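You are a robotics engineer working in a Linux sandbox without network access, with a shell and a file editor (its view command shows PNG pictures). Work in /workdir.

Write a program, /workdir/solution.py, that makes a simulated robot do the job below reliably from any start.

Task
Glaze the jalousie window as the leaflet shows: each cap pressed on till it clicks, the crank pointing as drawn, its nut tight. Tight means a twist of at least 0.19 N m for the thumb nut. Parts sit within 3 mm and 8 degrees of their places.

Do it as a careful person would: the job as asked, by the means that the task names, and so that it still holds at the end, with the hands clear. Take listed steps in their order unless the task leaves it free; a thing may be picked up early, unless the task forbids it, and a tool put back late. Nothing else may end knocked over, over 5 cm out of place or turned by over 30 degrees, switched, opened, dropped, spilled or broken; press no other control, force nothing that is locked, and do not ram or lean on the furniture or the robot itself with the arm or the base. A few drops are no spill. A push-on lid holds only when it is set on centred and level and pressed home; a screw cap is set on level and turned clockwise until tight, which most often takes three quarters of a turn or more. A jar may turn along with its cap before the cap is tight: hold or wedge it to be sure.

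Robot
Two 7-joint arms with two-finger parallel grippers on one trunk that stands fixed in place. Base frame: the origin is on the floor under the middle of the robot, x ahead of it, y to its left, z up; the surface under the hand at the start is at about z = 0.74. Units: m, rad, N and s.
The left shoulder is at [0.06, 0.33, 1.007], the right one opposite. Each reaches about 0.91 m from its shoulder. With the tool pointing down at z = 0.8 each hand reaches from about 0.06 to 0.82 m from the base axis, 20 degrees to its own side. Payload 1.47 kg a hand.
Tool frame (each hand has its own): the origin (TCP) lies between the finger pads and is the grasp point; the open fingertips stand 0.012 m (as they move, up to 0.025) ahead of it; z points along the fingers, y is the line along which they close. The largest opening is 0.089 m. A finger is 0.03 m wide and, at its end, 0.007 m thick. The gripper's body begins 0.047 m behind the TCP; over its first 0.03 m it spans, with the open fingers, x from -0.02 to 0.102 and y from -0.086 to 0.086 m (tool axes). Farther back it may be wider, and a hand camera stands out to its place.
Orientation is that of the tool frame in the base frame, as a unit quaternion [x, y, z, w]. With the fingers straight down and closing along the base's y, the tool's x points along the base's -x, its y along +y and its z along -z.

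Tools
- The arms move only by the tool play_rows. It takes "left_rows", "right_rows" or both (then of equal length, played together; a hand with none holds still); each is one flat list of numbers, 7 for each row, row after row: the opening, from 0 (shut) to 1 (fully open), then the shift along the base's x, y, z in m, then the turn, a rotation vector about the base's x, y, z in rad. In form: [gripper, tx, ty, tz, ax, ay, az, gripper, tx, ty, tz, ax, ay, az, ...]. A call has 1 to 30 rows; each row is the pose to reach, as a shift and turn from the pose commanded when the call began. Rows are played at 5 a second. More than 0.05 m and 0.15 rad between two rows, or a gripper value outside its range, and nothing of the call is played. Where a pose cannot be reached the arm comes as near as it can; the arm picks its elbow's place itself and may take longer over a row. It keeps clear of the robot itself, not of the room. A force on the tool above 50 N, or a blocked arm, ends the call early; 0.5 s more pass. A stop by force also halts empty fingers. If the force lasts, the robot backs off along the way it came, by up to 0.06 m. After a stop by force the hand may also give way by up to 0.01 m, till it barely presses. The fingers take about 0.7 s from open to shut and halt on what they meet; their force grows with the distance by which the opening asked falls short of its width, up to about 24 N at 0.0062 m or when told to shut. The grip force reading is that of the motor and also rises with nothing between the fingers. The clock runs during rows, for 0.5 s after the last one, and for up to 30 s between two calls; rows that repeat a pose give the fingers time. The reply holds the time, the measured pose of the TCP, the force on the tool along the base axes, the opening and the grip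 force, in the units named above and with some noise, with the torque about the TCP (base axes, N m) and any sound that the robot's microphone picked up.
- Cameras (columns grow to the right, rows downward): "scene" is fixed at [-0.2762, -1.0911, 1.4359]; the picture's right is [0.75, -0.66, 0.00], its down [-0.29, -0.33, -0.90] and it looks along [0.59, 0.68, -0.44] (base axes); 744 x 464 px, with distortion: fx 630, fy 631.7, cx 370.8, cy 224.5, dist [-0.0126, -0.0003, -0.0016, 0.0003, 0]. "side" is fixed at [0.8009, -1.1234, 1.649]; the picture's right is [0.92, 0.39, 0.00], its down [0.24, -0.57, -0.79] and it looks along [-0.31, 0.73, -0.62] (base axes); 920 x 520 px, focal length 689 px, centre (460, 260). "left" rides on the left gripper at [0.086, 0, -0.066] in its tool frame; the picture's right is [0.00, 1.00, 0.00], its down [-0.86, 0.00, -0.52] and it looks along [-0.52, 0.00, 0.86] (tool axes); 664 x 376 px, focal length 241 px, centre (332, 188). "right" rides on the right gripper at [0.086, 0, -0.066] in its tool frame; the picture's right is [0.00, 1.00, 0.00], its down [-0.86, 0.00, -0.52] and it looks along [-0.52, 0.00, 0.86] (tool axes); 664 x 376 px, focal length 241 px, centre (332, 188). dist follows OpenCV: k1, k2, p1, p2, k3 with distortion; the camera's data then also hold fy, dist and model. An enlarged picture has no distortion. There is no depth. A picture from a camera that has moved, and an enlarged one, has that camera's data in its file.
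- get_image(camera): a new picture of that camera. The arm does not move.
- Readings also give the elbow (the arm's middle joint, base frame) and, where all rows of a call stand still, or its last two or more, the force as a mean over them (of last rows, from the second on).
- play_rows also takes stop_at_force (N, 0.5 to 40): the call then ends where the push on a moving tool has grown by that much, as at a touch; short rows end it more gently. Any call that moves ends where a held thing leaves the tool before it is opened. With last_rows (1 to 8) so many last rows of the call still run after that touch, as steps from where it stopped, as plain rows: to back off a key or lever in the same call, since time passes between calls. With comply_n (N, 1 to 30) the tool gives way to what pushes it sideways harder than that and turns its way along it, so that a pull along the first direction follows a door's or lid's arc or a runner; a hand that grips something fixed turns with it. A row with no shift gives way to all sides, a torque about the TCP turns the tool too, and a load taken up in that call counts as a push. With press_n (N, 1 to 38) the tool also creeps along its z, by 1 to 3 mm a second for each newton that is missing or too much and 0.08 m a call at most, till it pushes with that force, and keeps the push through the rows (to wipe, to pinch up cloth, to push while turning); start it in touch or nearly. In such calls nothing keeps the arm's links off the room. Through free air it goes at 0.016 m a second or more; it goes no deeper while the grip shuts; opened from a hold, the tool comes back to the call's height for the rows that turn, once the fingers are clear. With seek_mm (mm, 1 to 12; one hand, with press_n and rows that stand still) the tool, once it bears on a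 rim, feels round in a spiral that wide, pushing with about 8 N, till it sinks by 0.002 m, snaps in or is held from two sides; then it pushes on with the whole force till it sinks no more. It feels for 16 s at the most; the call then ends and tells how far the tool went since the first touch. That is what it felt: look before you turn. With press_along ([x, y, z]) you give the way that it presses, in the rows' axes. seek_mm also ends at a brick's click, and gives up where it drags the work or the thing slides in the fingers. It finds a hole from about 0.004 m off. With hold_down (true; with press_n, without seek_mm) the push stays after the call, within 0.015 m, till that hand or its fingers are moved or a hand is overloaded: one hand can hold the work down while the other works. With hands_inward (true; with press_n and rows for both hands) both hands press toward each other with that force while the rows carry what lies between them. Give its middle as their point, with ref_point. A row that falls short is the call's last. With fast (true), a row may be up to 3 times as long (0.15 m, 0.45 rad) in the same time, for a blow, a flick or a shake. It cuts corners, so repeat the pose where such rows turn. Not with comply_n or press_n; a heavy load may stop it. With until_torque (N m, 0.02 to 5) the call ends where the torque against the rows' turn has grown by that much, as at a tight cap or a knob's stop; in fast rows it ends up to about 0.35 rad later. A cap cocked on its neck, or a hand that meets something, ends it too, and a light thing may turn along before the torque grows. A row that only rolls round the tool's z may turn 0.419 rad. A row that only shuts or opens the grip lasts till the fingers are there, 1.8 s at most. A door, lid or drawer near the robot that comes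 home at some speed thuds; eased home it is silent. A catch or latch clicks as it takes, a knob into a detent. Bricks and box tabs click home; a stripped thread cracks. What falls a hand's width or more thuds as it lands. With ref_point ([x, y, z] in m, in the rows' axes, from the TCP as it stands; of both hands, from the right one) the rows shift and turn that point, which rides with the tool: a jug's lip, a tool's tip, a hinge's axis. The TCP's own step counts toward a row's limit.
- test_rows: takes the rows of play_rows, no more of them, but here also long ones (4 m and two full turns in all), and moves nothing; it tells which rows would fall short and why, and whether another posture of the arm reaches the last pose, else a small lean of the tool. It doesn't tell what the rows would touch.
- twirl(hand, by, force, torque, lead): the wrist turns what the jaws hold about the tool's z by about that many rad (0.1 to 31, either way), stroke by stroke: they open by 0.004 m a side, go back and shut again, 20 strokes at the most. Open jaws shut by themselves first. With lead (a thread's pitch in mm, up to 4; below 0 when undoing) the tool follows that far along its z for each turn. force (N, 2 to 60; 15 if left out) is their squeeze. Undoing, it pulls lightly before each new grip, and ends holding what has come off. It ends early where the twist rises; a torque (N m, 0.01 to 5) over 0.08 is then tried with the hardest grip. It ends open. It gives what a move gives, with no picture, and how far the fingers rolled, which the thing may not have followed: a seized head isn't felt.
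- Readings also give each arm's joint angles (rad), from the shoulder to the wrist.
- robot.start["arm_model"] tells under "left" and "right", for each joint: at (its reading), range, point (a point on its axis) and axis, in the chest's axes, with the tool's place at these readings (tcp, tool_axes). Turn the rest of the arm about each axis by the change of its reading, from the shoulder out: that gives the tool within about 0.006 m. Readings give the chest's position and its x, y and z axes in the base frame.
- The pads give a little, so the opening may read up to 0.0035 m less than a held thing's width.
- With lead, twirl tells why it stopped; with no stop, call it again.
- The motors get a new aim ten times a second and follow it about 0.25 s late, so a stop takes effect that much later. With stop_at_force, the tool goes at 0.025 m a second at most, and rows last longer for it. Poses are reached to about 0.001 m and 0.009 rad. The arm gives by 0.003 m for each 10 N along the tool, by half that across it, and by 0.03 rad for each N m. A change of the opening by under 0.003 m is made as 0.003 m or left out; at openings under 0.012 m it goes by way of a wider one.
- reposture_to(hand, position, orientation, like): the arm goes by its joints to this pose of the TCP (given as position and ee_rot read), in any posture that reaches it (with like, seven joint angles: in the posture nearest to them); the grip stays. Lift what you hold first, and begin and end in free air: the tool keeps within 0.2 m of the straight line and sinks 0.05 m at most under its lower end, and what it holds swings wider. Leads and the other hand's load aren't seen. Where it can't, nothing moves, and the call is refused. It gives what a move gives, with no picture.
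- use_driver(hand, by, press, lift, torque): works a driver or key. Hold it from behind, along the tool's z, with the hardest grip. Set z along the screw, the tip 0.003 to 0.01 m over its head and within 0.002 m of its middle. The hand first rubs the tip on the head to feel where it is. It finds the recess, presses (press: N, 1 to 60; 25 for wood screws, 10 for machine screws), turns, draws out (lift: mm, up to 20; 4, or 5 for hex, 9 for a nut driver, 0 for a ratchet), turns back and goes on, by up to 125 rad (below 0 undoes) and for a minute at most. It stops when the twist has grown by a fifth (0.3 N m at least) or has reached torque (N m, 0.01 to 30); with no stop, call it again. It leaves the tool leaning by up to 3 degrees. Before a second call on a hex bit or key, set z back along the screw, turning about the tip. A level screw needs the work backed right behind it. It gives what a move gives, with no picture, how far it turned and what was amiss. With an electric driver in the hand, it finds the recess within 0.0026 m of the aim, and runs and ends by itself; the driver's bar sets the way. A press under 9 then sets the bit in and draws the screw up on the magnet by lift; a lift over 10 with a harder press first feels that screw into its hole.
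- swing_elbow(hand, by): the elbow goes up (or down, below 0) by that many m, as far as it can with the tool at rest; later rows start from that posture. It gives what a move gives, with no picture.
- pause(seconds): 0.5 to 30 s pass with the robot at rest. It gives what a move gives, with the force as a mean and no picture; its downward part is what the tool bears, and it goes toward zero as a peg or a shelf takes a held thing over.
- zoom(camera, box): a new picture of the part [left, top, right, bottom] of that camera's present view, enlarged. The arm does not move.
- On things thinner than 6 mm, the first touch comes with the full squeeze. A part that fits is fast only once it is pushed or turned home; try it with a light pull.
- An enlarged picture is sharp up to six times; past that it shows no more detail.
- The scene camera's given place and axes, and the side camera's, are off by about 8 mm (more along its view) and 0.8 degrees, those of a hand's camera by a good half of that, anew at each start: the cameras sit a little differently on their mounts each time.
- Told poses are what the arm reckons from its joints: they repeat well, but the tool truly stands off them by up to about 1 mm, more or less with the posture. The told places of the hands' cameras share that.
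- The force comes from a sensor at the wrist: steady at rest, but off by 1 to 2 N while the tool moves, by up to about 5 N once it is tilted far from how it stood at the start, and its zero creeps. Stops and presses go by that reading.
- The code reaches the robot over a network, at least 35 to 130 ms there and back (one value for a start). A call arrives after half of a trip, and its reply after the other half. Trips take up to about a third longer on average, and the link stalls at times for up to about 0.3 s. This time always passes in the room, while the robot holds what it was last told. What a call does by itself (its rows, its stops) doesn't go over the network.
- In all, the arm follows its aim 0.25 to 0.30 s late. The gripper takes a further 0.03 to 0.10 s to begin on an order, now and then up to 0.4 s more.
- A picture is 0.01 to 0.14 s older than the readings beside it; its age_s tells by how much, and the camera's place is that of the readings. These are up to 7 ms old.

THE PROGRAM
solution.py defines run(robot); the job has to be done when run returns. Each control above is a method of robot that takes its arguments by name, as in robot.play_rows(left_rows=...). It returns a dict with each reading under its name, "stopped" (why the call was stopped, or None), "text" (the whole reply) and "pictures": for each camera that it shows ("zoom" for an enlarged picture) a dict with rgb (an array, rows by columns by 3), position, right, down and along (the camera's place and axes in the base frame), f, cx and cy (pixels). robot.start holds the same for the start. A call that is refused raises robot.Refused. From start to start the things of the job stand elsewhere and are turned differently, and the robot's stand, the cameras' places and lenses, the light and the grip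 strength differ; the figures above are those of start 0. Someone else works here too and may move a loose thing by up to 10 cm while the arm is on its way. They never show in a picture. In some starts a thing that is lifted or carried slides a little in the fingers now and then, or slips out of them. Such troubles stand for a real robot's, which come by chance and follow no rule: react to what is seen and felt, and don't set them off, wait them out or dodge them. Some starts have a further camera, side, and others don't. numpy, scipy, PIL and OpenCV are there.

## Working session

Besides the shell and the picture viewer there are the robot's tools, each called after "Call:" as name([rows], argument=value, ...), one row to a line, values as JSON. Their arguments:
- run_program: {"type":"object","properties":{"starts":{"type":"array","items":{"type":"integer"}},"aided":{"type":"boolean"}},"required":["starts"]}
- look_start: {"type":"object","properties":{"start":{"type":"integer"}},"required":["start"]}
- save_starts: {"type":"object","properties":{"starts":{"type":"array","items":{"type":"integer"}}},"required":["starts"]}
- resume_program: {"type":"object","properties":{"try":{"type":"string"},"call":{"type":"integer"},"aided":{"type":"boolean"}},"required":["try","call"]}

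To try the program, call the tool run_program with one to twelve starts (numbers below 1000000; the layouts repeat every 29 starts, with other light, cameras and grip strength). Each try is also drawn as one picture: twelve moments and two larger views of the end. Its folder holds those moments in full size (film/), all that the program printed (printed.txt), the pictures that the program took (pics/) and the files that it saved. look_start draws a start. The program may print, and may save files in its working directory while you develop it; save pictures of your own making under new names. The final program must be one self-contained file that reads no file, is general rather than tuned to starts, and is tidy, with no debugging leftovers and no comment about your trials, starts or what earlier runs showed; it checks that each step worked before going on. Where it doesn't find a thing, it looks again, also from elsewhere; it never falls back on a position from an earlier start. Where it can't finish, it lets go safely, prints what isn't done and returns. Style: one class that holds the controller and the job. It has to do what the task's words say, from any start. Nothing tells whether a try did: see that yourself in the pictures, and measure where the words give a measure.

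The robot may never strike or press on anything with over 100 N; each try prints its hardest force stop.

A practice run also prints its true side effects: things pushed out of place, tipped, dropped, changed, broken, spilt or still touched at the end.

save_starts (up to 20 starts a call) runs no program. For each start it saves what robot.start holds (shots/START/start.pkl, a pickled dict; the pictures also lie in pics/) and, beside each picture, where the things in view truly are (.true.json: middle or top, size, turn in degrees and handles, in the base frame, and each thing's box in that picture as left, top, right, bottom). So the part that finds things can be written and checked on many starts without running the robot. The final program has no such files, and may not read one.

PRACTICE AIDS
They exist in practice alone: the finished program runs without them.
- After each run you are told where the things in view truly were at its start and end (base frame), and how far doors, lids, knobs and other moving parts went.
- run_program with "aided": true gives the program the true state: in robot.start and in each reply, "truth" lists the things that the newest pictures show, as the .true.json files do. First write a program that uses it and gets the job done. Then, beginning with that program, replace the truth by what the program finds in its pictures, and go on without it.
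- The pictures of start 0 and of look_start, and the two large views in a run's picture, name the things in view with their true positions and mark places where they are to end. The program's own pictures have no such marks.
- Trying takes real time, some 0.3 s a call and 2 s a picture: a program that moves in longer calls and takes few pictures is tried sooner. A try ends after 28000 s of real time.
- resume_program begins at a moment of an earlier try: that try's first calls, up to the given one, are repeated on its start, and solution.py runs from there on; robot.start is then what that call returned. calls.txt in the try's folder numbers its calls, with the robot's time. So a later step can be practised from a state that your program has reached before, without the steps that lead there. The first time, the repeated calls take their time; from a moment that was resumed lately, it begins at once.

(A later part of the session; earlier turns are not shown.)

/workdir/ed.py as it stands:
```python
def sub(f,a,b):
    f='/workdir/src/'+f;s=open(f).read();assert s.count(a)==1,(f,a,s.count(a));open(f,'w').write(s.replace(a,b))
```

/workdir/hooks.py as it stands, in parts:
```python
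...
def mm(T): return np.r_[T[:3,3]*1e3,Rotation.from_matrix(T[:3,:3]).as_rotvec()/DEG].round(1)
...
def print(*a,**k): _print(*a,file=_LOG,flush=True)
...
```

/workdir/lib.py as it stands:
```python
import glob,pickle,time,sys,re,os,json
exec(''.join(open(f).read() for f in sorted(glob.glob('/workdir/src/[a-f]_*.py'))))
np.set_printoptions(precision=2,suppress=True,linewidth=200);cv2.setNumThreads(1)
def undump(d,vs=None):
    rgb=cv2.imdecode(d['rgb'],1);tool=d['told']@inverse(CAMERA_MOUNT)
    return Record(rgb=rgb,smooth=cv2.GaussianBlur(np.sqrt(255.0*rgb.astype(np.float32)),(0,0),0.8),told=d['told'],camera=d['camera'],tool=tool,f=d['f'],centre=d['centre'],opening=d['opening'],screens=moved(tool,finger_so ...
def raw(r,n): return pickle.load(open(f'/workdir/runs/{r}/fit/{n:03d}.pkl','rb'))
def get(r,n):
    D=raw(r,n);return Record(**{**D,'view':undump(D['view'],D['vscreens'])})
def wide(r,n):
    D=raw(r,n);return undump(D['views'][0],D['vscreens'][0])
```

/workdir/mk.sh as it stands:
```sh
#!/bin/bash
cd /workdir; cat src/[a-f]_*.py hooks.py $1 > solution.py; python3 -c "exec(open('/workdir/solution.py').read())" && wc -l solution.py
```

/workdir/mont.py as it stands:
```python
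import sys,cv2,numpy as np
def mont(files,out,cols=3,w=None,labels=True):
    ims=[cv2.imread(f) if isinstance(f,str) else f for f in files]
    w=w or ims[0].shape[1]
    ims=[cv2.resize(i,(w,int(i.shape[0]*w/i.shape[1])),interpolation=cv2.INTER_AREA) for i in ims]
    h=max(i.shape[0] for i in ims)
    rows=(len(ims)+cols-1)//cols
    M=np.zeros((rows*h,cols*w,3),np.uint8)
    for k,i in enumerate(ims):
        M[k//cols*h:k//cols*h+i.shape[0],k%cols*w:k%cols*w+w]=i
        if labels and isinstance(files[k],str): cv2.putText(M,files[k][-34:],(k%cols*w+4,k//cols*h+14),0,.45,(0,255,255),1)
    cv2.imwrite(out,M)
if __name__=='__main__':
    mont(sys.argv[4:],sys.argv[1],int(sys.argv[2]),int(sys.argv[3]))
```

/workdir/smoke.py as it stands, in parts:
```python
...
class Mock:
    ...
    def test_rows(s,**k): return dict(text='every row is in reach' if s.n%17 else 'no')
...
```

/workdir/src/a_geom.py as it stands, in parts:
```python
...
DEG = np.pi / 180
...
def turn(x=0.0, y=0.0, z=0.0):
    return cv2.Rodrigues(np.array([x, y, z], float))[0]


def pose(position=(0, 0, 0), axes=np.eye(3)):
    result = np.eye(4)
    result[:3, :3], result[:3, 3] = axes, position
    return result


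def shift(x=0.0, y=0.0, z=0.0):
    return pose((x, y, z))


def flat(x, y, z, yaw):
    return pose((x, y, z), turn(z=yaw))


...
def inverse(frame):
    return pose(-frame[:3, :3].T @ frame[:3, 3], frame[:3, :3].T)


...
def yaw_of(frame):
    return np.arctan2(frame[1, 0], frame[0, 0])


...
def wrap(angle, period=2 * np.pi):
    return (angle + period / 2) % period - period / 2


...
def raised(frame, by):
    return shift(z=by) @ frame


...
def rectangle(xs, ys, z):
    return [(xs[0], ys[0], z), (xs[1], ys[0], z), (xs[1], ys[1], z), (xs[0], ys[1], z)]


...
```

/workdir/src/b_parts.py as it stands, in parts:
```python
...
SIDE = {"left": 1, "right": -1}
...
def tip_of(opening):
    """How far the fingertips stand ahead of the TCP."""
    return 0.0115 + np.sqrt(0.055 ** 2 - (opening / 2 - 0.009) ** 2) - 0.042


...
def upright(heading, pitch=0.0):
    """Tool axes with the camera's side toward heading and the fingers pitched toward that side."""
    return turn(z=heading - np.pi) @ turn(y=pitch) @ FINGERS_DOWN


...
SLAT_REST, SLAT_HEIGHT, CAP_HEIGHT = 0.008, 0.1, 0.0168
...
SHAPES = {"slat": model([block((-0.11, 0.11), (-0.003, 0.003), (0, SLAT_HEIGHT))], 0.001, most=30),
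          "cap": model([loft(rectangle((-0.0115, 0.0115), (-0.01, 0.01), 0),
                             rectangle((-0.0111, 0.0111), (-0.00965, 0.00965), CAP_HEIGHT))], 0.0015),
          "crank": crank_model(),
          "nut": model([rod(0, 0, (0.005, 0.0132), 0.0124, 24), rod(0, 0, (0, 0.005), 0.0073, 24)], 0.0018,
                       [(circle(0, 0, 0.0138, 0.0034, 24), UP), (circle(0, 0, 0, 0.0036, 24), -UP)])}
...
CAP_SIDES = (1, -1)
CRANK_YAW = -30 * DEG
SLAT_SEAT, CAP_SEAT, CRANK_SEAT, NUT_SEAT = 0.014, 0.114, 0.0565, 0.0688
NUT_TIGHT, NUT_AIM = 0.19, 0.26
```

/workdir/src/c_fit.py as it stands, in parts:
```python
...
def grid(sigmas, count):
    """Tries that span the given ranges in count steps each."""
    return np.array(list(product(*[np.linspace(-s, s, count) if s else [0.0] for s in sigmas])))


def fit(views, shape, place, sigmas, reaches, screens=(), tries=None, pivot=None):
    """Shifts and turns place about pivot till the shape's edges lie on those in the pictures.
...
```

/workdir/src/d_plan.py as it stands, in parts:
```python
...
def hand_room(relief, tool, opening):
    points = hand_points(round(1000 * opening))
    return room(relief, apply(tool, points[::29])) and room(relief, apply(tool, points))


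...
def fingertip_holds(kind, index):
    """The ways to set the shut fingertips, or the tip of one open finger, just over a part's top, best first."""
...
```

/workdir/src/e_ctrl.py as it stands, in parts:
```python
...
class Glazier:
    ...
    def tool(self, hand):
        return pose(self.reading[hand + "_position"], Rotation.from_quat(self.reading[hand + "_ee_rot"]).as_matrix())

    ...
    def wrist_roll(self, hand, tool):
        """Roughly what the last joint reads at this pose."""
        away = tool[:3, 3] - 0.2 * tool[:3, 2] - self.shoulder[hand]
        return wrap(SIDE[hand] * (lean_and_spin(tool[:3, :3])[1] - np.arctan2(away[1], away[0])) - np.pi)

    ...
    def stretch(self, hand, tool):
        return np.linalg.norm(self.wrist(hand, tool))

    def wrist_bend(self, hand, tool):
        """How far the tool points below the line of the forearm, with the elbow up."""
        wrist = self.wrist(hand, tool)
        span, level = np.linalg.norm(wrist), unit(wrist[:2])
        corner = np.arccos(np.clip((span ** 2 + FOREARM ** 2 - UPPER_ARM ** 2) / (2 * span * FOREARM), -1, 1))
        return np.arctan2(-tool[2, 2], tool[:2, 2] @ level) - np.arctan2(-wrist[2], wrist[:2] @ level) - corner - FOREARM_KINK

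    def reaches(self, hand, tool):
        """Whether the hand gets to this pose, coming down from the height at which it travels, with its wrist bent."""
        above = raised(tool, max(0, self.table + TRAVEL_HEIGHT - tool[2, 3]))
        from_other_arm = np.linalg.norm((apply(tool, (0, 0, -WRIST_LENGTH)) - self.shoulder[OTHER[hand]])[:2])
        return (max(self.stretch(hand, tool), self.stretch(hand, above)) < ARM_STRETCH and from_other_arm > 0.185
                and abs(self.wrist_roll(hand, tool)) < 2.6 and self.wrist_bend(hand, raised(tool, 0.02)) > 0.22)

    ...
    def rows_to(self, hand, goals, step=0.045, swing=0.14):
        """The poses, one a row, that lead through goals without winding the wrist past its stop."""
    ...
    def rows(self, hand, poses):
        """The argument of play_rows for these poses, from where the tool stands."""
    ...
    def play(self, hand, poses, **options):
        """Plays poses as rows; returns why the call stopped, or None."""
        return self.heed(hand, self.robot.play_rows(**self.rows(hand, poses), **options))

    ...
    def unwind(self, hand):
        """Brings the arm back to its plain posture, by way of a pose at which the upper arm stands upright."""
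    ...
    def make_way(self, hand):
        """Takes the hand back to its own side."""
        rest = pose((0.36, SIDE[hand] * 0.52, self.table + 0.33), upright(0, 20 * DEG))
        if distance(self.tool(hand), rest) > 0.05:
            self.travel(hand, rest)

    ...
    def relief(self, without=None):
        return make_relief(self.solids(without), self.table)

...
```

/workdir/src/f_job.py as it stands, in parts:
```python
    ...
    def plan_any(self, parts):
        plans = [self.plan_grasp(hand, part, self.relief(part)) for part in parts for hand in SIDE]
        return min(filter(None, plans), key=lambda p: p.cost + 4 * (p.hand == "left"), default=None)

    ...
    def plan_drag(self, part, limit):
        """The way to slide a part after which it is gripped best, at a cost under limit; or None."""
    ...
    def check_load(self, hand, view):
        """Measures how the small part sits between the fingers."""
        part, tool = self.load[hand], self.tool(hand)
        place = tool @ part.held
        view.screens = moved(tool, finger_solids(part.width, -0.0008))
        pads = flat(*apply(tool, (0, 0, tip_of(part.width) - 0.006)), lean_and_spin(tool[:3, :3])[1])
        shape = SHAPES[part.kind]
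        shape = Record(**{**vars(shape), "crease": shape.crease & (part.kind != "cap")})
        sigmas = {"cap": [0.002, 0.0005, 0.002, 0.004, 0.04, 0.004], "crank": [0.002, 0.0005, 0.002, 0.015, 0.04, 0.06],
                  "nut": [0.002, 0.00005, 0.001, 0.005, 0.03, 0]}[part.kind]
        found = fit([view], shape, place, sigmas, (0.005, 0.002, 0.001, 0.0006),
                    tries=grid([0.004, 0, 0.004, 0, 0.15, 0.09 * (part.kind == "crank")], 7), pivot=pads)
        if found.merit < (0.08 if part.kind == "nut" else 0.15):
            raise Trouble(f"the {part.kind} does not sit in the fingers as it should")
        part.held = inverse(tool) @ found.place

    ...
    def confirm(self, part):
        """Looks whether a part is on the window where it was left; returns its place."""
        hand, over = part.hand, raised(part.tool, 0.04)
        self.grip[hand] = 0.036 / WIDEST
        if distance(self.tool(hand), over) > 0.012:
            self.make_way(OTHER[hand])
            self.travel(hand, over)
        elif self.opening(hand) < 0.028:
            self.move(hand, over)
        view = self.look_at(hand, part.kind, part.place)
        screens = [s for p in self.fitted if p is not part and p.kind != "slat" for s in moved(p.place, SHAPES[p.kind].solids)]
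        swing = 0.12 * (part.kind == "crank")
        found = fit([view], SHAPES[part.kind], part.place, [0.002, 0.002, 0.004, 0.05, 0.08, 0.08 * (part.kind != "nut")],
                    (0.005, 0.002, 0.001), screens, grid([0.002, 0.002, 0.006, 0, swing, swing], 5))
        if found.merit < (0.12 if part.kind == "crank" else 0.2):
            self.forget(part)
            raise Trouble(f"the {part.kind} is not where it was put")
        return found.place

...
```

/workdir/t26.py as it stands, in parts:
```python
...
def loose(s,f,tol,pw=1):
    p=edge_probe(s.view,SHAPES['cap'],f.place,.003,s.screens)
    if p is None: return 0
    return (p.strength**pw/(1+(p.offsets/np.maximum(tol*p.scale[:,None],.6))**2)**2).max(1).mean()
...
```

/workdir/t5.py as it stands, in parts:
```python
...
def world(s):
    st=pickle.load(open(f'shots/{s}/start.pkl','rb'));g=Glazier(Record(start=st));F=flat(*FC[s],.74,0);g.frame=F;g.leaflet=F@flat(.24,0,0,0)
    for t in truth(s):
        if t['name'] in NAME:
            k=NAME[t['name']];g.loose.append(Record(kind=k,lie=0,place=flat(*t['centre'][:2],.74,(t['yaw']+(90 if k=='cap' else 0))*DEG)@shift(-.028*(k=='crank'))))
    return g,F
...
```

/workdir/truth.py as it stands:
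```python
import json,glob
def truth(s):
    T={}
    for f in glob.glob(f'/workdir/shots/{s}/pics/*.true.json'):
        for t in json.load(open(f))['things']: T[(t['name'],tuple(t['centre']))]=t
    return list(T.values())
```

View /workdir/v/a.png

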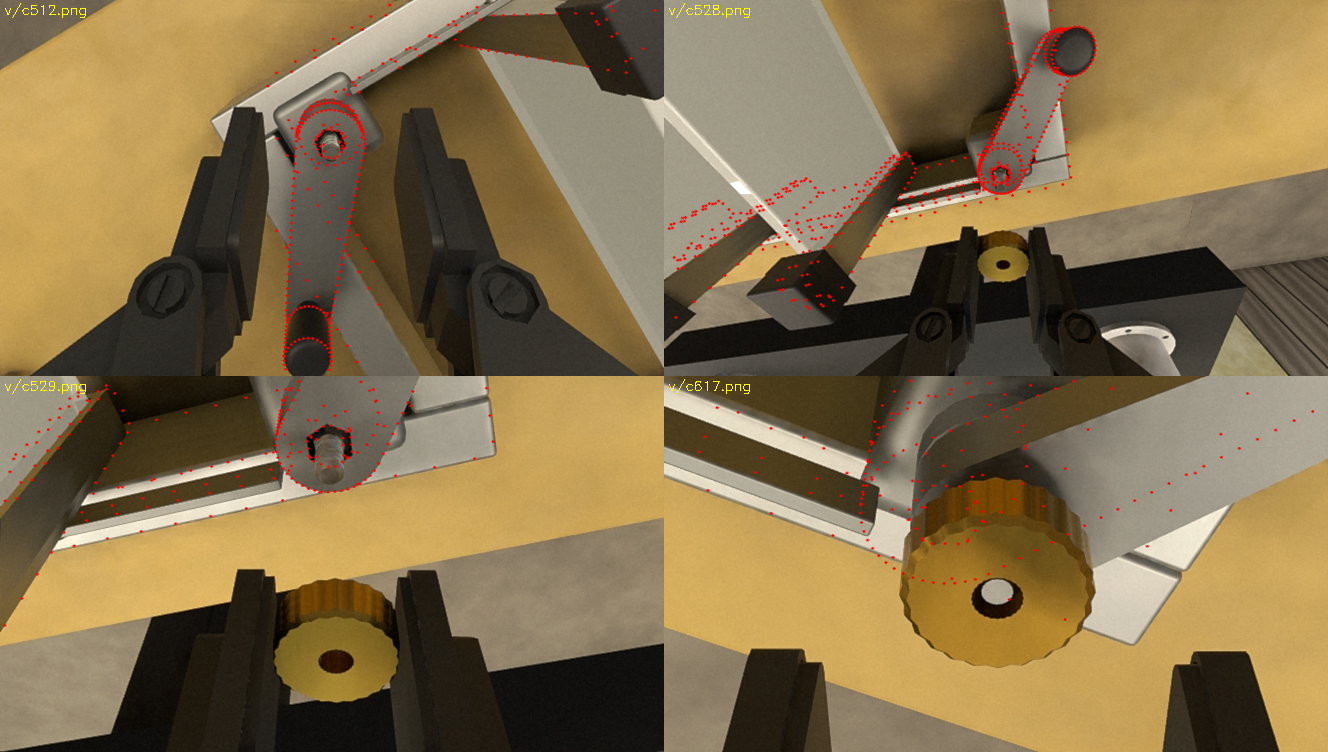

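```bash
cd /workdir; export OMP_NUM_THREADS=1 OPENBLAS_NUM_THREADS=1; cat > t58.py <<'E'
exec(open('lib.py').read())
for f in sorted(glob.glob('runs/04[489]*/log.txt')+glob.glob('runs/052*/log.txt')):
    L=open(f).read().split('== near_cap_4')
    if len(L)<2: continue
    r=f.split('/')[1];out=[]
    for n,who,m in re.findall(r'fit#(\d+) \[\d+\] (confirm|check_load) m(\S+)',L[1].split('== the_crank')[0]):
        D=raw(r,int(n));v=undump(D['views'][0],D['vscreens'][0]);P=D['place']
        if who=='confirm':
            fs=[fit([v],SHAPES['crank'],P@flat(0,0,0,a*DEG),[.002,.002,.004,.05,.08,.08],(.005,.002,.001),D['screens'],grid([.002,.002,.006,0,.12,.04],5)) for a in(-9,-4.5,0,4.5,9)]
        else:
            V=D['pivot']
            fs=[fit([v],SHAPES['crank'],V@flat(0,0,0,a*DEG)@inverse(V)@P,[.002,.0005,.002,.015,.04,.06],(.005,.002,.001,.0006),(),grid([.004,0,.004,0,.15,.045],7),V) for a in(-8,-4,0,4,8)]
        b=max(fs,key=lambda f:f.merit);sec=max([f.merit for f in fs if abs(yaw_of(f.place)-yaw_of(b.place))>2*DEG]+[0])
        out.append(f"{who[:4]} old {m} {wrap(yaw_of(D['found'])-yaw_of(P))/DEG:.1f} new {b.merit:.2f} {wrap(yaw_of(b.place)-yaw_of(P))/DEG:.1f} 2nd {sec:.2f}")
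    print(r,' | '.join(out),flush=True)
E
time python3 t58.py
```

```text
044_start87 chec old 0.44 0.6 new 0.45 0.6 2nd 0.14 | conf old 0.51 -0.1 new 0.51 -0.1 2nd 0.17
044_start88 chec old 0.36 -0.0 new 0.37 0.0 2nd 0.24 | conf old 0.22 -0.1 new 0.22 -0.1 2nd 0.19
044_start89 chec old 0.48 0.0 new 0.48 0.0 2nd 0.27 | conf old 0.36 0.1 new 0.36 0.1 2nd 0.15
044_start90 chec old 0.41 -0.1 new 0.41 -0.1 2nd 0.26 | conf old 0.25 -0.0 new 0.25 -0.0 2nd 0.16
044_start91 chec old 0.54 -0.4 new 0.54 -0.4 2nd 0.13 | conf old 0.54 0.0 new 0.54 0.0 2nd 0.16
044_start92 chec old 0.42 0.4 new 0.43 0.4 2nd 0.25 | conf old 0.28 -0.1 new 0.28 -0.1 2nd 0.13
044_start93 chec old 0.31 -1.1 new 0.32 -1.1 2nd 0.19 | conf old 0.25 -0.4 new 0.25 -0.4 2nd 0.15
044_start94 chec old 0.49 0.8 new 0.49 0.8 2nd 0.28 | conf old 0.34 -0.1 new 0.34 -0.1 2nd 0.19
044_start95 chec old 0.40 0.3 new 0.40 0.3 2nd 0.26 | conf old 0.32 -0.0 new 0.32 -0.0 2nd 0.15
044_start96 chec old 0.51 0.0 new 0.51 0.1 2nd 0.28 | conf old 0.40 0.1 new 0.40 0.1 2nd 0.18
044_start98 chec old 0.45 -0.9 new 0.45 -0.9 2nd 0.20 | conf old 0.52 -0.1 new 0.52 -0.1 2nd 0.13
048_start100 chec old 0.43 0.9 new 0.43 0.8 2nd 0.24 | conf old 0.37 -0.0 new 0.37 -0.0 2nd 0.18
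048_start101 chec old 0.49 0.8 new 0.49 0.8 2nd 0.29 | conf old 0.35 0.0 new 0.35 0.0 2nd 0.18
048_start118 chec old 0.51 0.0 new 0.51 0.0 2nd 0.30 | conf old 0.39 0.0 new 0.39 0.0 2nd 0.17
048_start119 chec old 0.49 -0.2 new 0.50 -0.2 2nd 0.29 | conf old 0.37 0.0 new 0.37 0.0 2nd 0.19
048_start120 chec old 0.55 -0.5 new 0.55 -0.5 2nd 0.26 | conf old 0.61 -0.0 new 0.63 0.0 2nd 0.13
048_start122 chec old 0.44 -0.7 new 0.44 -0.7 2nd 0.26 | conf old 0.32 0.0 new 0.32 0.0 2nd 0.15
048_start126 chec old 0.51 0.4 new 0.51 0.4 2nd 0.29 | conf old 0.39 0.0 new 0.39 0.0 2nd 0.15
048_start127 chec old 0.55 0.0 new 0.55 0.0 2nd 0.16 | conf old 0.59 -0.1 new 0.59 -0.1 2nd 0.16
048_start128 chec old 0.50 -0.3 new 0.50 -0.3 2nd 0.24 | conf old 0.34 0.1 new 0.34 0.1 2nd 0.20
048_start129 chec old 0.37 -0.0 new 0.37 -0.0 2nd 0.24 | conf old 0.19 -0.3 new 0.20 -1.0 2nd 0.16
048_start130 chec old 0.50 0.1 new 0.50 0.1 2nd 0.31 | conf old 0.32 0.1 new 0.32 0.1 2nd 0.15
048_start99 chec old 0.44 0.9 new 0.45 1.0 2nd 0.28 | conf old 0.34 -0.0 new 0.34 -0.0 2nd 0.17
049_start116 chec old 0.52 -0.2 new 0.53 -0.2 2nd 0.17 | conf old 0.68 0.0 new 0.68 0.0 2nd 0.15
049_start121 chec old 0.47 0.4 new 0.48 0.4 2nd 0.25 | conf old 0.35 -0.0 new 0.35 -0.0 2nd 0.16
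049_start123 chec old 0.37 -0.2 new 0.37 -0.2 2nd 0.16 | conf old 0.44 -0.1 new 0.44 -0.1 2nd 0.10
049_start124 chec old 0.47 -0.2 new 0.47 -0.2 2nd 0.25 | conf old 0.35 0.0 new 0.35 0.0 2nd 0.17
049_start125 chec old 0.39 -0.2 new 0.39 -0.2 2nd 0.21 | conf old 0.29 0.0 new 0.29 0.0 2nd 0.18
049_start147 chec old 0.51 -0.4 new 0.51 -0.3 2nd 0.29 | conf old 0.30 0.0 new 0.30 0.0 2nd 0.15
049_start148 chec old 0.46 0.3 new 0.46 0.3 2nd 0.25 | conf old 0.35 0.0 new 0.35 0.0 2nd 0.18
049_start151 chec old 0.42 -0.7 new 0.42 -0.7 2nd 0.25 | conf old 0.31 -0.0 new 0.31 -0.0 2nd 0.15
049_start155 chec old 0.43 0.4 new 0.43 0.4 2nd 0.25 | conf old 0.29 -0.0 new 0.29 -0.0 2nd 0.15
049_start156 chec old 0.56 -0.1 new 0.57 -0.1 2nd 0.15 | conf old 0.50 -0.0 new 0.51 -0.0 2nd 0.18
052_start117 chec old 0.51 0.0 new 0.52 0.0 2nd 0.30 | conf old 0.42 0.0 new 0.42 0.0 2nd 0.19
052_start119 chec old 0.49 -1.0 new 0.49 -1.0 2nd 0.31 | conf old 0.38 -0.0 new 0.38 -0.0 2nd 0.20
052_start125 chec old 0.39 -0.5 new 0.39 -0.5 2nd 0.24 | conf old 0.30 0.0 new 0.31 0.0 2nd 0.16
052_start145 chec old 0.41 -0.0 new 0.42 -0.0 2nd 0.13 | conf old 0.52 -0.1 new 0.52 -0.1 2nd 0.16
052_start146 chec old 0.24 0.2 new 0.26 -2.1 2nd 0.24 | conf old 0.23 0.3 new 0.23 0.3 2nd 0.11
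052_start149 chec old 0.59 0.3 new 0.59 0.3 2nd 0.25 | conf old 0.59 -0.1 new 0.59 -0.1 2nd 0.16
052_start150 chec old 0.41 0.2 new 0.42 0.3 2nd 0.24 | conf old 0.31 0.0 new 0.31 0.0 2nd 0.15
052_start152 chec old 0.45 0.4 new 0.45 0.4 2nd 0.27 | conf old 0.34 0.0 new 0.34 0.0 2nd 0.20
052_start153 chec old 0.49 0.4 new 0.49 0.4 2nd 0.18 | conf old 0.69 -0.0 new 0.69 -0.0 2nd 0.17
052_start154 chec old 0.24 0.4 new 0.24 0.5 2nd 0.21 | chec old 0.33 0.0 new 0.33 0.0 2nd 0.17 | conf old 0.44 0.0 new 0.44 0.0 2nd 0.18
052_start157 chec old 0.52 0.3 new 0.52 0.3 2nd 0.31 | conf old 0.36 -0.0 new 0.36 -0.0 2nd 0.17
052_start158 chec old 0.37 -0.6 new 0.38 -0.6 2nd 0.23 | conf old 0.26 0.3 new 0.26 0.3 2nd 0.16
real	0m40.997s
user	0m40.259s
sys	0m0.153s
```

Call:
save_starts(starts=[15])

```text
shots/15: start.pkl, pics/000_scene.true.json, pics/000_right.true.json, pics/000_left.true.json, pics/000_side.true.json
```

```bash
cd /workdir; cat t5.py | head -40; python3 - <<'E'
from ed import sub
sub('f_job.py','''        found = fit([view], shape, place, sigmas, (0.005, 0.002, 0.001, 0.0006),
                    tries=grid([0.004, 0, 0.004, 0, 0.15, 0.09 * (part.kind == "crank")], 7), pivot=pads)
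''','''        skew = 0.07 * (part.kind == "crank")
        found = max((fit([view], shape, pads @ flat(0, 0, 0, yaw) @ inverse(pads) @ place, sigmas, (0.005, 0.002, 0.001, 0.0006),
                         tries=grid([0.004, 0, 0.004, 0, 0.15, 0.6 * skew], 7), pivot=pads)
                     for (yaw,) in grid([3 * skew], 7)), key=lambda f: f.merit)
''')
sub('f_job.py','''        swing = 0.12 * (part.kind == "crank")
        found = fit([view], SHAPES[part.kind], part.place, [0.002, 0.002, 0.004, 0.05, 0.08, 0.08 * (part.kind != "nut")],
                    (0.005, 0.002, 0.001), screens, grid([0.002, 0.002, 0.006, 0, swing, swing], 5))
''','''        play = CRANK_PLAY * (part.kind == "crank")
        sigmas = [0.002, 0.002, 0.004, 0.05, 0.08, 0.08 * (part.kind != "nut")]
        found = max((fit([view], SHAPES[part.kind], part.place @ flat(0, 0, 0, yaw), sigmas, (0.005, 0.002, 0.001), screens,
                         grid([0.002, 0.002, 0.006, 0, 0.75 * play, 0.25 * play], 5)) for (yaw,) in grid([play], 5)),
                    key=lambda f: f.merit)
''')
sub('b_parts.py','CRANK_YAW = -30 * DEG\n','CRANK_YAW, CRANK_PLAY = -30 * DEG, 9 * DEG\n')
E
```

```text
import glob,pickle,time,sys
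exec(''.join(open(f).read() for f in sorted(glob.glob('/workdir/src/[a-f]_*.py'))))
from truth import truth
np.set_printoptions(precision=3,suppress=True,linewidth=200)
FC=[(.4655,-.0047),(.415,.147),(.465,.195),(.565,.09),(.565,.095),(.515,.045),(.565,.05),(.465,-.004),(.47,-.005),(.565,-.055),(.565,-.05),(.613,-.055),(.515,.245),(.625,-.005),(.615,.047)]
NAME={'clip cap':'cap','thumb nut':'nut','window crank':'crank'}
def desc(p):
    if p is None: return 'NONE'
    g=p.grasp;T=p.part.place@g.tool;return f"{p.hand} cost {p.cost:.1f} pitch {g.pitch/DEG:.0f} slide {g.slide*1e3:.0f} w {g.width*1e3:.0f} across {g.across*1e3:.0f} open {p.opening*1e3:.0f} head {wrap(lean_and_spin(T[:3,:3])[1]+np.pi)/DEG:.0f}"
def world(s):
    st=pickle.load(open(f'shots/{s}/start.pkl','rb'));g=Glazier(Record(start=st));F=flat(*FC[s],.74,0);g.frame=F;g.leaflet=F@flat(.24,0,0,0)
    for t in truth(s):
        if t['name'] in NAME:
            k=NAME[t['name']];g.loose.append(Record(kind=k,lie=0,place=flat(*t['centre'][:2],.74,(t['yaw']+(90 if k=='cap' else 0))*DEG)@shift(-.028*(k=='crank'))))
    return g,F
if __name__=='__main__':
  for s in range(15):
    g,F=world(s)
    print('layout',s,len(g.loose),'in frame:',[p.kind for p in g.loose if g.in_frame(p)])
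    for p in g.loose:
        t0=time.time();pl=g.plan_any([p])
        if pl is None or pl.cost>3: print('  ',p.kind,(inverse(F)@p.place)[:2,3],desc(pl),round(time.time()-t0,2))
        if pl is None or pl.cost>6:
            d=g.plan_drag(p);print('      drag',d and (d.hand,d.way,d.grasp.slide,d.grasp.pitch/DEG),round(time.time()-t0,2))
            if d: p.place=shift(*d.way)@p.place;print('      then',desc(g.plan_any([p])))
```

```bash
cd /workdir; ls runs/053_start15/pics/*.png | tail -32 | tr '\n' ' '; grep -h -A12 '"leaflet"' shots/15/pics/*.true.json | head -30; rm -f v/a.png; P=runs/053_start15/pics; python3 mont.py v/a.png 2 664 $(ls $P/*_right.png | tail -2) $(ls $P/*_zoom.png | tail -10 | head -4)
```

```text
runs/053_start15/pics/302_zoom.png runs/053_start15/pics/305_right.png runs/053_start15/pics/306_zoom.png runs/053_start15/pics/307_zoom.png runs/053_start15/pics/311_left.png runs/053_start15/pics/316_right.png runs/053_start15/pics/317_zoom.png runs/053_start15/pics/318_zoom.png runs/053_start15/pics/319_zoom.png runs/053_start15/pics/320_zoom.png runs/053_start15/pics/321_zoom.png runs/053_start15/pics/323_zoom.png runs/053_start15/pics/324_zoom.png runs/053_start15/pics/325_zoom.png runs/053_start15/pics/328_right.png runs/053_start15/pics/329_zoom.png runs/053_start15/pics/332_right.png runs/053_start15/pics/333_zoom.png runs/053_start15/pics/336_left.png runs/053_start15/pics/342_right.png runs/053_start15/pics/343_zoom.png runs/053_start15/pics/344_zoom.png runs/053_start15/pics/345_zoom.png runs/053_start15/pics/346_zoom.png runs/053_start15/pics/347_zoom.png runs/053_start15/pics/348_zoom.png runs/053_start15/pics/349_zoom.png runs/053_start15/pics/350_zoom.png runs/053_start15/pics/351_zoom.png runs/053_start15/pics/355_right.png runs/053_start15/pics/358_right.png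 runs/053_start15/pics/359_zoom.png 
```

View /workdir/v/a.png

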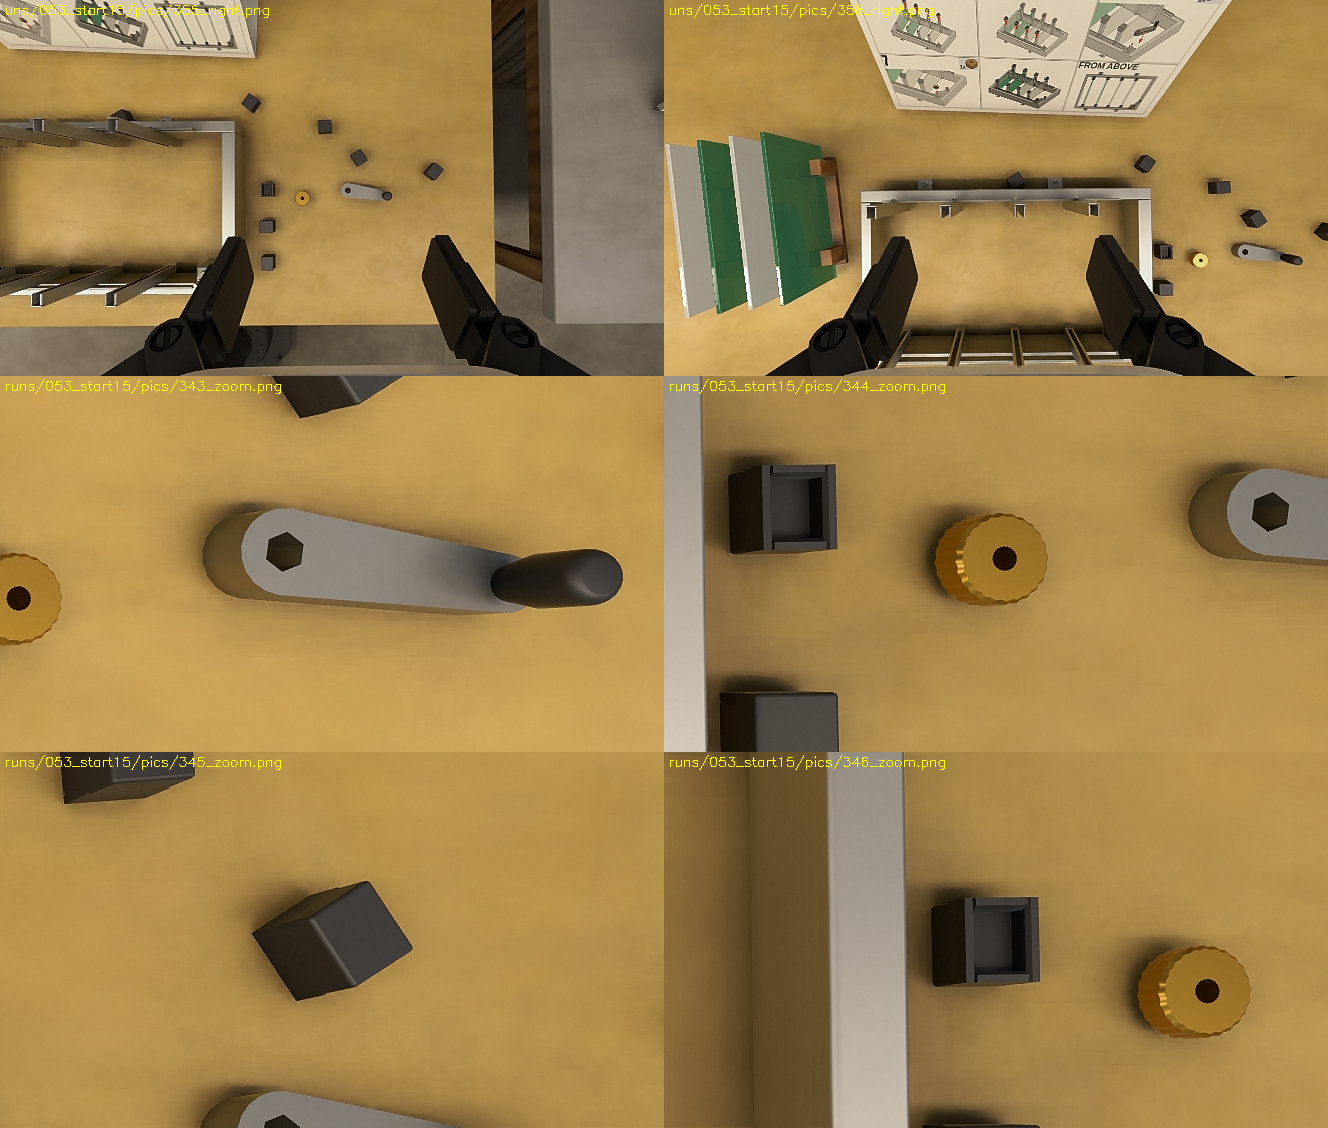

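```bash
cd /workdir; export OMP_NUM_THREADS=1 OPENBLAS_NUM_THREADS=1; sed -i 's/(.615,.047)\]/(.615,.047),(.615,-.055)]/' t5.py; cat > t59.py <<'E'
exec(open('t5.py').read().split("if __name__")[0])
g,F=world(15);g.leaflet=F@flat(.245,-.02,0,0)
g.loose=[Record(kind='cap',lie=0,place=flat(.762,-.073,.74,-60*DEG))]
p=g.loose[0];rel=g.relief(p)
print(g.plan_any([p]),g.plan_drag(p,np.inf))
H=fingertip_holds('cap',0);print(len(H))
for hand in SIDE:
    R=[];
    for h in H:
        T=p.place@h.tool;r=hand_room(rel,T,h.opening)
        if r: R.append((g.stretch(hand,T),g.stretch(hand,raised(T,.185-(T[2,3]-.74))),g.wrist_bend(hand,raised(T,.02)),g.wrist_roll(hand,T),r,h.opening,*T[:3,2],*T[:3,0],g.reaches(hand,T)))
    R=np.array(sorted(R));print(hand,len(R),R[:,-1].sum());print(R[:12])
E
python3 t59.py
```

```text
None None
7200
left 591 0.0
[[ 0.666  0.679  1.065 -1.876  1.     0.     0.219 -0.219 -0.951 -0.707 -0.707  0.     0.   ]
 [ 0.671  0.684  1.065 -1.874  1.     0.     0.219 -0.219 -0.951 -0.707 -0.707  0.     0.   ]
 [ 0.674  0.687  1.105 -2.147  1.     0.     0.155 -0.268 -0.951 -0.866 -0.5    0.     0.   ]
 [ 0.674  0.687  1.107 -2.159  2.     0.     0.155 -0.268 -0.951 -0.866 -0.5    0.     0.   ]
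 [ 0.678  0.691  1.106 -2.155  1.     0.     0.155 -0.268 -0.951 -0.866 -0.5    0.     0.   ]
 [ 0.678  0.691  1.104 -2.144  1.     0.     0.155 -0.268 -0.951 -0.866 -0.5    0.     0.   ]
 [ 0.682  0.695  1.105 -2.152  1.     0.     0.155 -0.268 -0.951 -0.866 -0.5    0.     0.   ]
 [ 0.685  0.698  1.169 -2.428  1.     0.     0.08  -0.298 -0.951 -0.966 -0.259  0.     0.   ]
 [ 0.685  0.698  1.169  0.713  1.     0.     0.08  -0.298 -0.951  0.966  0.259 -0.     0.   ]
 [ 0.688  0.701  1.167 -2.424  2.     0.     0.08  -0.298 -0.951 -0.966 -0.259  0.     0.   ]
 [ 0.69   0.704  1.17  -2.435  3.     0.     0.08  -0.298 -0.951 -0.966 -0.259  0.     0.   ]
 [ 0.69   0.704  1.17   0.707  1.     0.     0.08  -0.298 -0.951  0.966  0.259 -0.     0.   ]]
right 591 3.0
[[ 0.612  0.626  0.783 -2.051  1.     0.     0.219  0.219 -0.951 -0.707  0.707 -0.     1.   ]
 [ 0.621  0.635  0.879 -2.333  1.     0.     0.155  0.268 -0.951 -0.866  0.5   -0.     1.   ]
 [ 0.624  0.639  0.895 -2.328  2.     0.     0.155  0.268 -0.951 -0.866  0.5   -0.     1.   ]
 [ 0.629  0.644  0.926 -2.336  2.     0.     0.155  0.268 -0.951 -0.866  0.5   -0.     0.   ]
 [ 0.631  0.652  1.202  1.611  1.     0.06  -0.027  0.101 -0.995  0.257 -0.961 -0.105  0.   ]
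 [ 0.636  0.657  1.236  1.611  1.     0.06  -0.027  0.101 -0.995  0.257 -0.961 -0.105  0.   ]
 [ 0.637  0.652  1.053 -2.607  1.     0.     0.08   0.298 -0.951 -0.966  0.259 -0.     0.   ]
 [ 0.637  0.652  1.053  0.534  1.     0.     0.08   0.298 -0.951  0.966 -0.259  0.     0.   ]
 [ 0.639  0.655  1.072 -2.601  2.     0.     0.08   0.298 -0.951 -0.966  0.259 -0.     0.   ]
 [ 0.639  0.655  1.072  0.54   2.     0.     0.08   0.298 -0.951  0.966 -0.259  0.     0.   ]
 [ 0.64   0.659  1.161 -2.833  1.     0.06   0.105 -0.    -0.995 -0.995  0.    -0.105  0.   ]
 [ 0.64   0.659  1.161  0.309  1.     0.06   0.105  0.    -0.995  0.995  0.     0.105  0.   ]]
```

```bash
cd /workdir; export OMP_NUM_THREADS=1 OPENBLAS_NUM_THREADS=1; cat > t60.py <<'E'
exec(open('t5.py').read().split("if __name__")[0])
g,F=world(15);g.leaflet=F@flat(.245,-.02,0,0)
g.loose=[Record(kind='cap',lie=0,place=flat(.762,-.073,.74,-60*DEG))]
p=g.loose[0];rel=g.relief(p);top=.74+CAP_HEIGHT
R=[]
for face,pitch,roll,head in product((0,.02,-.02,.03,-.03,.044,-.044),range(-30,51,10),range(-30,31,6),range(0,360,10)):
    axes,opening=turn(z=head*DEG)@turn(x=roll*DEG)@upright(0,pitch*DEG),2*abs(face)
    ends=(face,face+np.sign(face)*.006) if face else(-.006,.006)
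    tips=np.array(rectangle((-.0135,.0135),ends,tip_of(opening)))@axes.T
    low=tips[tips[:,2]<tips[:,2].min()+.003].mean(0)
    T=pose(np.array([.762+.003,-.073,top+.003])-low,axes)
    if not g.reaches('right',T): continue
    r=hand_room(rel,T,opening)
    if not r: continue
    ok=[]
    for a in (-90,-67,-45,-22,0,22,45,67,90):
        w=turn(z=a*DEG)[:,0];n=0
        while n<12 and g.reaches('right',shift(*w*(n+1)*.005)@T) and hand_room(rel,shift(*w*(n+1)*.005)@T,opening)>=1:n+=1
        ok.append(n*5)
    R.append((r,face,pitch,roll,head,round(g.stretch('right',T),3),ok))
print(len(R))
for r in sorted(R,key=lambda r:(-r[0],-sum(r[-1])))[:28]:print(r)
for k in range(9): print(k,max(R,key=lambda r:(r[-1][k],r[0])))
E
time python3 t60.py
```

```text
5
(1, -0.03, -10, -30, 160, np.float64(0.594), [5, 5, 15, 10, 10, 5, 5, 5, 5])
(1, -0.02, -10, -24, 160, np.float64(0.599), [5, 10, 10, 10, 0, 5, 5, 5, 0])
(1, 0.03, 10, 30, 0, np.float64(0.617), [0, 0, 0, 0, 10, 10, 10, 5, 5])
(1, 0.03, 10, 30, 350, np.float64(0.604), [0, 0, 5, 30, 0, 0, 0, 0, 0])
(1, 0.03, 10, 24, 0, np.float64(0.622), [5, 5, 10, 5, 5, 0, 0, 0, 0])
0 (1, -0.02, -10, -24, 160, np.float64(0.599), [5, 10, 10, 10, 0, 5, 5, 5, 0])
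1 (1, -0.02, -10, -24, 160, np.float64(0.599), [5, 10, 10, 10, 0, 5, 5, 5, 0])
2 (1, -0.03, -10, -30, 160, np.float64(0.594), [5, 5, 15, 10, 10, 5, 5, 5, 5])
3 (1, 0.03, 10, 30, 350, np.float64(0.604), [0, 0, 5, 30, 0, 0, 0, 0, 0])
4 (1, 0.03, 10, 30, 0, np.float64(0.617), [0, 0, 0, 0, 10, 10, 10, 5, 5])
5 (1, 0.03, 10, 30, 0, np.float64(0.617), [0, 0, 0, 0, 10, 10, 10, 5, 5])
6 (1, 0.03, 10, 30, 0, np.float64(0.617), [0, 0, 0, 0, 10, 10, 10, 5, 5])
7 (1, -0.02, -10, -24, 160, np.float64(0.599), [5, 10, 10, 10, 0, 5, 5, 5, 0])
8 (1, 0.03, 10, 30, 0, np.float64(0.617), [0, 0, 0, 0, 10, 10, 10, 5, 5])
real	0m3.431s
user	0m3.286s
sys	0m0.083s
```

```bash
cd /workdir; export OMP_NUM_THREADS=1 OPENBLAS_NUM_THREADS=1; cat > t60.py <<'E'
exec(open('t5.py').read().split("if __name__")[0])
g,F=world(15);g.leaflet=F@flat(.245,-.02,0,0)
g.loose=[Record(kind='cap',lie=0,place=flat(.762,-.073,.74,-60*DEG))]
p=g.loose[0];rel=g.relief(p);top=.74+CAP_HEIGHT
R=[]
for face,pitch,roll,head,(ox,oy) in product((0,.03,-.03),(-15,-10,-6,0,6,10,15,20),(-30,-24,-18,-12,0,12,18,24,30),range(0,360,15),((0,0),(.005,0),(.004,.004),(.008,0))):
    axes,opening=turn(z=head*DEG)@turn(x=roll*DEG)@upright(0,pitch*DEG),2*abs(face)
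    ends=(face,face+np.sign(face)*.006) if face else(-.006,.006)
    tips=np.array(rectangle((-.0135,.0135),ends,tip_of(opening)))@axes.T
    low=tips[tips[:,2]<tips[:,2].min()+.003].mean(0)
    T=pose(np.array([.762+ox,-.073+oy,top+.003])-low,axes)
    if not g.reaches('right',T): continue
    r=hand_room(rel,T,opening)
    if not r: continue
    ok=[]
    for a in (-90,-80,-67,-45,-22,0):
        w=turn(z=a*DEG)[:,0];n=0
        while n<12 and g.reaches('right',shift(*w*(n+1)*.005)@T) and hand_room(rel,shift(*w*(n+1)*.005)@T,opening)>=1:n+=1
        ok.append(n*5)
    R.append((r,face,pitch,roll,head,ox,oy,float(round(g.stretch('right',T),3)),ok))
print(len(R))
for r in sorted(R,key=lambda r:(-sum(r[-1][:3]),-r[0]))[:24]:print(r)
print()
for r in sorted(R,key=lambda r:(-r[0],-sum(r[-1][:3])))[:10]:print(r)
E
time python3 t60.py
```

```text
31
(1, -0.03, -6, -24, 165, 0.008, 0, 0.621, [20, 20, 20, 10, 5, 0])
(1, -0.03, -6, -24, 165, 0.005, 0, 0.618, [15, 20, 20, 15, 10, 0])
(1, -0.03, -10, -24, 165, 0.005, 0, 0.611, [15, 20, 15, 10, 5, 0])
(1, 0.03, 10, 24, 0, 0.008, 0, 0.627, [5, 35, 5, 0, 0, 0])
(1, 0.03, 15, 24, 15, 0.008, 0, 0.623, [0, 20, 25, 10, 5, 5])
(1, 0.03, 15, 30, 15, 0.008, 0, 0.623, [15, 15, 10, 10, 5, 5])
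(1, -0.03, 0, -24, 150, 0.008, 0, 0.624, [15, 15, 10, 5, 5, 0])
(1, 0.03, 10, 24, 0, 0.005, 0, 0.624, [5, 5, 25, 5, 5, 0])
(1, 0.03, 15, 30, 15, 0.005, 0, 0.621, [10, 15, 10, 15, 10, 10])
(1, 0.03, 10, 30, 0, 0.008, 0, 0.622, [0, 0, 30, 15, 10, 5])
(1, -0.03, -10, -30, 165, 0.004, 0.004, 0.601, [10, 10, 10, 15, 10, 10])
(1, 0.03, -6, 30, 330, 0.008, 0, 0.628, [5, 10, 10, 5, 0, 0])
(1, 0, 15, 18, 15, 0.008, 0, 0.622, [5, 5, 5, 10, 5, 5])
(1, 0.03, 0, 30, 345, 0.008, 0, 0.628, [5, 5, 5, 0, 0, 0])
(1, 0.03, 10, 24, 0, 0, 0, 0.619, [5, 5, 5, 15, 10, 5])
(1, -0.03, -10, -30, 165, 0, 0, 0.596, [5, 5, 5, 10, 15, 15])
(1, -0.03, -10, -30, 165, 0.005, 0, 0.601, [5, 5, 5, 10, 10, 10])
(1, -0.03, -10, -30, 165, 0.008, 0, 0.604, [5, 5, 5, 5, 5, 5])
(2, 0, 0, -18, 150, 0.008, 0, 0.623, [0, 5, 5, 0, 0, 0])
(1, 0, 0, -18, 135, 0.008, 0, 0.612, [0, 0, 5, 15, 15, 10])
(1, -0.03, 6, -30, 150, 0.008, 0, 0.628, [5, 0, 0, 0, 0, 0])
(1, 0, -10, -18, 165, 0, 0, 0.605, [0, 0, 0, 0, 0, 15])
(1, 0, -10, -18, 165, 0.005, 0, 0.609, [0, 0, 0, 0, 10, 10])
(1, 0, -10, -18, 165, 0.008, 0, 0.612, [0, 0, 0, 5, 5, 5])

(2, 0, 0, -18, 150, 0.008, 0, 0.623, [0, 5, 5, 0, 0, 0])
(1, -0.03, -6, -24, 165, 0.008, 0, 0.621, [20, 20, 20, 10, 5, 0])
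(1, -0.03, -6, -24, 165, 0.005, 0, 0.618, [15, 20, 20, 15, 10, 0])
(1, -0.03, -10, -24, 165, 0.005, 0, 0.611, [15, 20, 15, 10, 5, 0])
(1, 0.03, 10, 24, 0, 0.008, 0, 0.627, [5, 35, 5, 0, 0, 0])
(1, 0.03, 15, 24, 15, 0.008, 0, 0.623, [0, 20, 25, 10, 5, 5])
(1, 0.03, 15, 30, 15, 0.008, 0, 0.623, [15, 15, 10, 10, 5, 5])
(1, -0.03, 0, -24, 150, 0.008, 0, 0.624, [15, 15, 10, 5, 5, 0])
(1, 0.03, 10, 24, 0, 0.005, 0, 0.624, [5, 5, 25, 5, 5, 0])
(1, 0.03, 15, 30, 15, 0.005, 0, 0.621, [10, 15, 10, 15, 10, 10])
real	0m2.922s
user	0m2.788s
sys	0m0.080s
```

```bash
cd /workdir; cat > probe.py <<'E'
print=_print
def run(robot):
    g=Glazier(robot);h='right'
    g.make_way('left');g.unwind(h)
    def ok(T):
        t=robot.test_rows(**g.rows(h,g.rows_to(h,[T],.1,.4)))['text'];return 'every row is in reach' in t,t
    for y,z,head,pitch,roll in((-.073,.77,0,8,18),(-.073,.87,0,8,18),(-.073,.93,0,8,18),(-.073,.77,180,-6,-18),(-.4,.77,0,0,0),(-.4,.77,0,20,0),(-.073,.77,0,0,0)):
        A=turn(z=head*DEG)@turn(x=roll*DEG)@upright(0,pitch*DEG);lo,hi=.66,.95
        for _ in range(9):
            m=(lo+hi)/2
            if ok(pose((m,y,z),A))[0]: lo=m
            else: hi=m
        print(y,z,head,pitch,roll,'x',round(lo,4),'stretch',round(g.stretch(h,pose((lo,y,z),A)),4),ok(pose((hi+.004,y,z),A))[1][:170])
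    A=turn(x=18*DEG)@upright(0,8*DEG)
    for x in np.arange(.78,.85,.005):
        T=pose((x,-.5,.9),A)
        if g.stretch(h,T)<.632 or g.stretch(h,T)>.665: continue
        t0=g.reading['t'];g.play(h,g.rows_to(h,[T]));print(round(g.stretch(h,T),4),mm(pose(g.tool(h)[:3,3]-T[:3,3],g.tool(h)[:3,:3]@A.T)),g.reading['right_joint angles'],round(g.reading['t']-t0,1))
E
./mk.sh probe.py
```

```text
1941 solution.py
```

Call:
run_program(starts=[15])

```text
start 15: the program ran to its end; ended at 20 s after 77 calls; force stops 0; side effects: none; picture: runs/055_start15/film.png
truly, at the start (base frame, m): green slat middle [0.704, 0.321, 0.798], turned -83.0 degrees; green slat middle [0.713, 0.241, 0.798], turned -83.0 degrees; frosted slat middle [0.699, 0.36, 0.798], turned -83.0 degrees; frosted slat middle [0.709, 0.281, 0.798], turned -83.0 degrees; window crank middle [0.635, -0.478, 0.757], turned -99.0 degrees; clip cap middle [0.692, -0.112, 0.748], turned 4.0 degrees; clip cap middle [0.651, -0.154, 0.748], turned 152.0 degrees; clip cap middle [0.762, -0.073, 0.748], turned -150.0 degrees; clip cap middle [0.693, -0.467, 0.748], turned -58.0 degrees; clip cap middle [0.577, -0.098, 0.748], turned 75.0 degrees; clip cap middle [0.764, -0.198, 0.748], turned 54.0 degrees; clip cap middle [0.67, -0.592, 0.748], turned -129.0 degrees; clip cap middle [0.746, -0.411, 0.748], turned -176.0 degrees; thumb nut middle [0.627, -0.374, 0.747], turned 32.0 degrees
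truly, at the end (base frame, m): green slat middle [0.704, 0.321, 0.798], turned -83.0 degrees; green slat middle [0.713, 0.241, 0.798], turned -83.0 degrees; frosted slat middle [0.699, 0.36, 0.798], turned -83.0 degrees; frosted slat middle [0.709, 0.281, 0.798], turned -83.0 degrees; window crank middle [0.635, -0.478, 0.757], turned -99.0 degrees; clip cap middle [0.692, -0.112, 0.748], turned 4.0 degrees; clip cap middle [0.651, -0.154, 0.748], turned 152.0 degrees; clip cap middle [0.762, -0.073, 0.748], turned -150.0 degrees; clip cap middle [0.693, -0.467, 0.748], turned -58.0 degrees; clip cap middle [0.577, -0.098, 0.748], turned 75.0 degrees; clip cap middle [0.764, -0.198, 0.748], turned 54.0 degrees; clip cap middle [0.67, -0.592, 0.748], turned -129.0 degrees; clip cap middle [0.746, -0.411, 0.748], turned -176.0 degrees; thumb nut middle [0.627, -0.374, 0.747], turned 32.0 degrees
-0.073 0.77 0 8 18 x 0.7959 stretch 0.6506 right hand would fall short: row 6 (row 6: the arm is stretched; short by 0.009 m and 0.0 rad; no clear posture reaches the last pose from here; it does with the tool tur
-0.073 0.87 0 8 18 x 0.7914 stretch 0.6508 right hand would fall short: row 6 (row 6: the arm is stretched; short by 0.01 m and 0.0 rad; no clear posture reaches the last pose from here; it does with the tool turn
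-0.073 0.93 0 8 18 x 0.7812 stretch 0.6511 right hand would fall short: row 5 (row 5: the arm is stretched; short by 0.01 m and 0.0 rad; no clear posture reaches the last pose from here; it does with the tool turn
-0.073 0.77 180 -6 -18 x 0.7903 stretch 0.6527 right hand would fall short: row 9 (row 9: the arm is stretched; short by 0.009 m and 0.035 rad; no clear posture reaches the last pose from here; it does with the tool t
-0.4 0.77 0 0 0 x 0.784 stretch 0.6515 right hand would fall short: row 5 (row 5: the arm is stretched; short by 0.009 m and 0.0 rad; no clear posture reaches the last pose from here; it does with the tool tur
-0.4 0.77 0 20 0 x 0.8628 stretch 0.651 right hand would fall short: row 6 (row 6: the arm is stretched; short by 0.009 m and 0.0 rad; no clear posture reaches the last pose from here; it does with the tool tur
-0.073 0.77 0 0 0 x 0.741 stretch 0.6519 right hand would fall short: row 6 (row 6: the arm is stretched; short by 0.009 m and 0.0 rad; no clear posture reaches the last pose from here; it does with the tool tur
0.6638 [-14.9   4.4   7.9  -0.7  -0.3   0.2] [-0.311, 1.213, -0.175, 0.358, 0.494, 1.548, -0.358] 10.3
```

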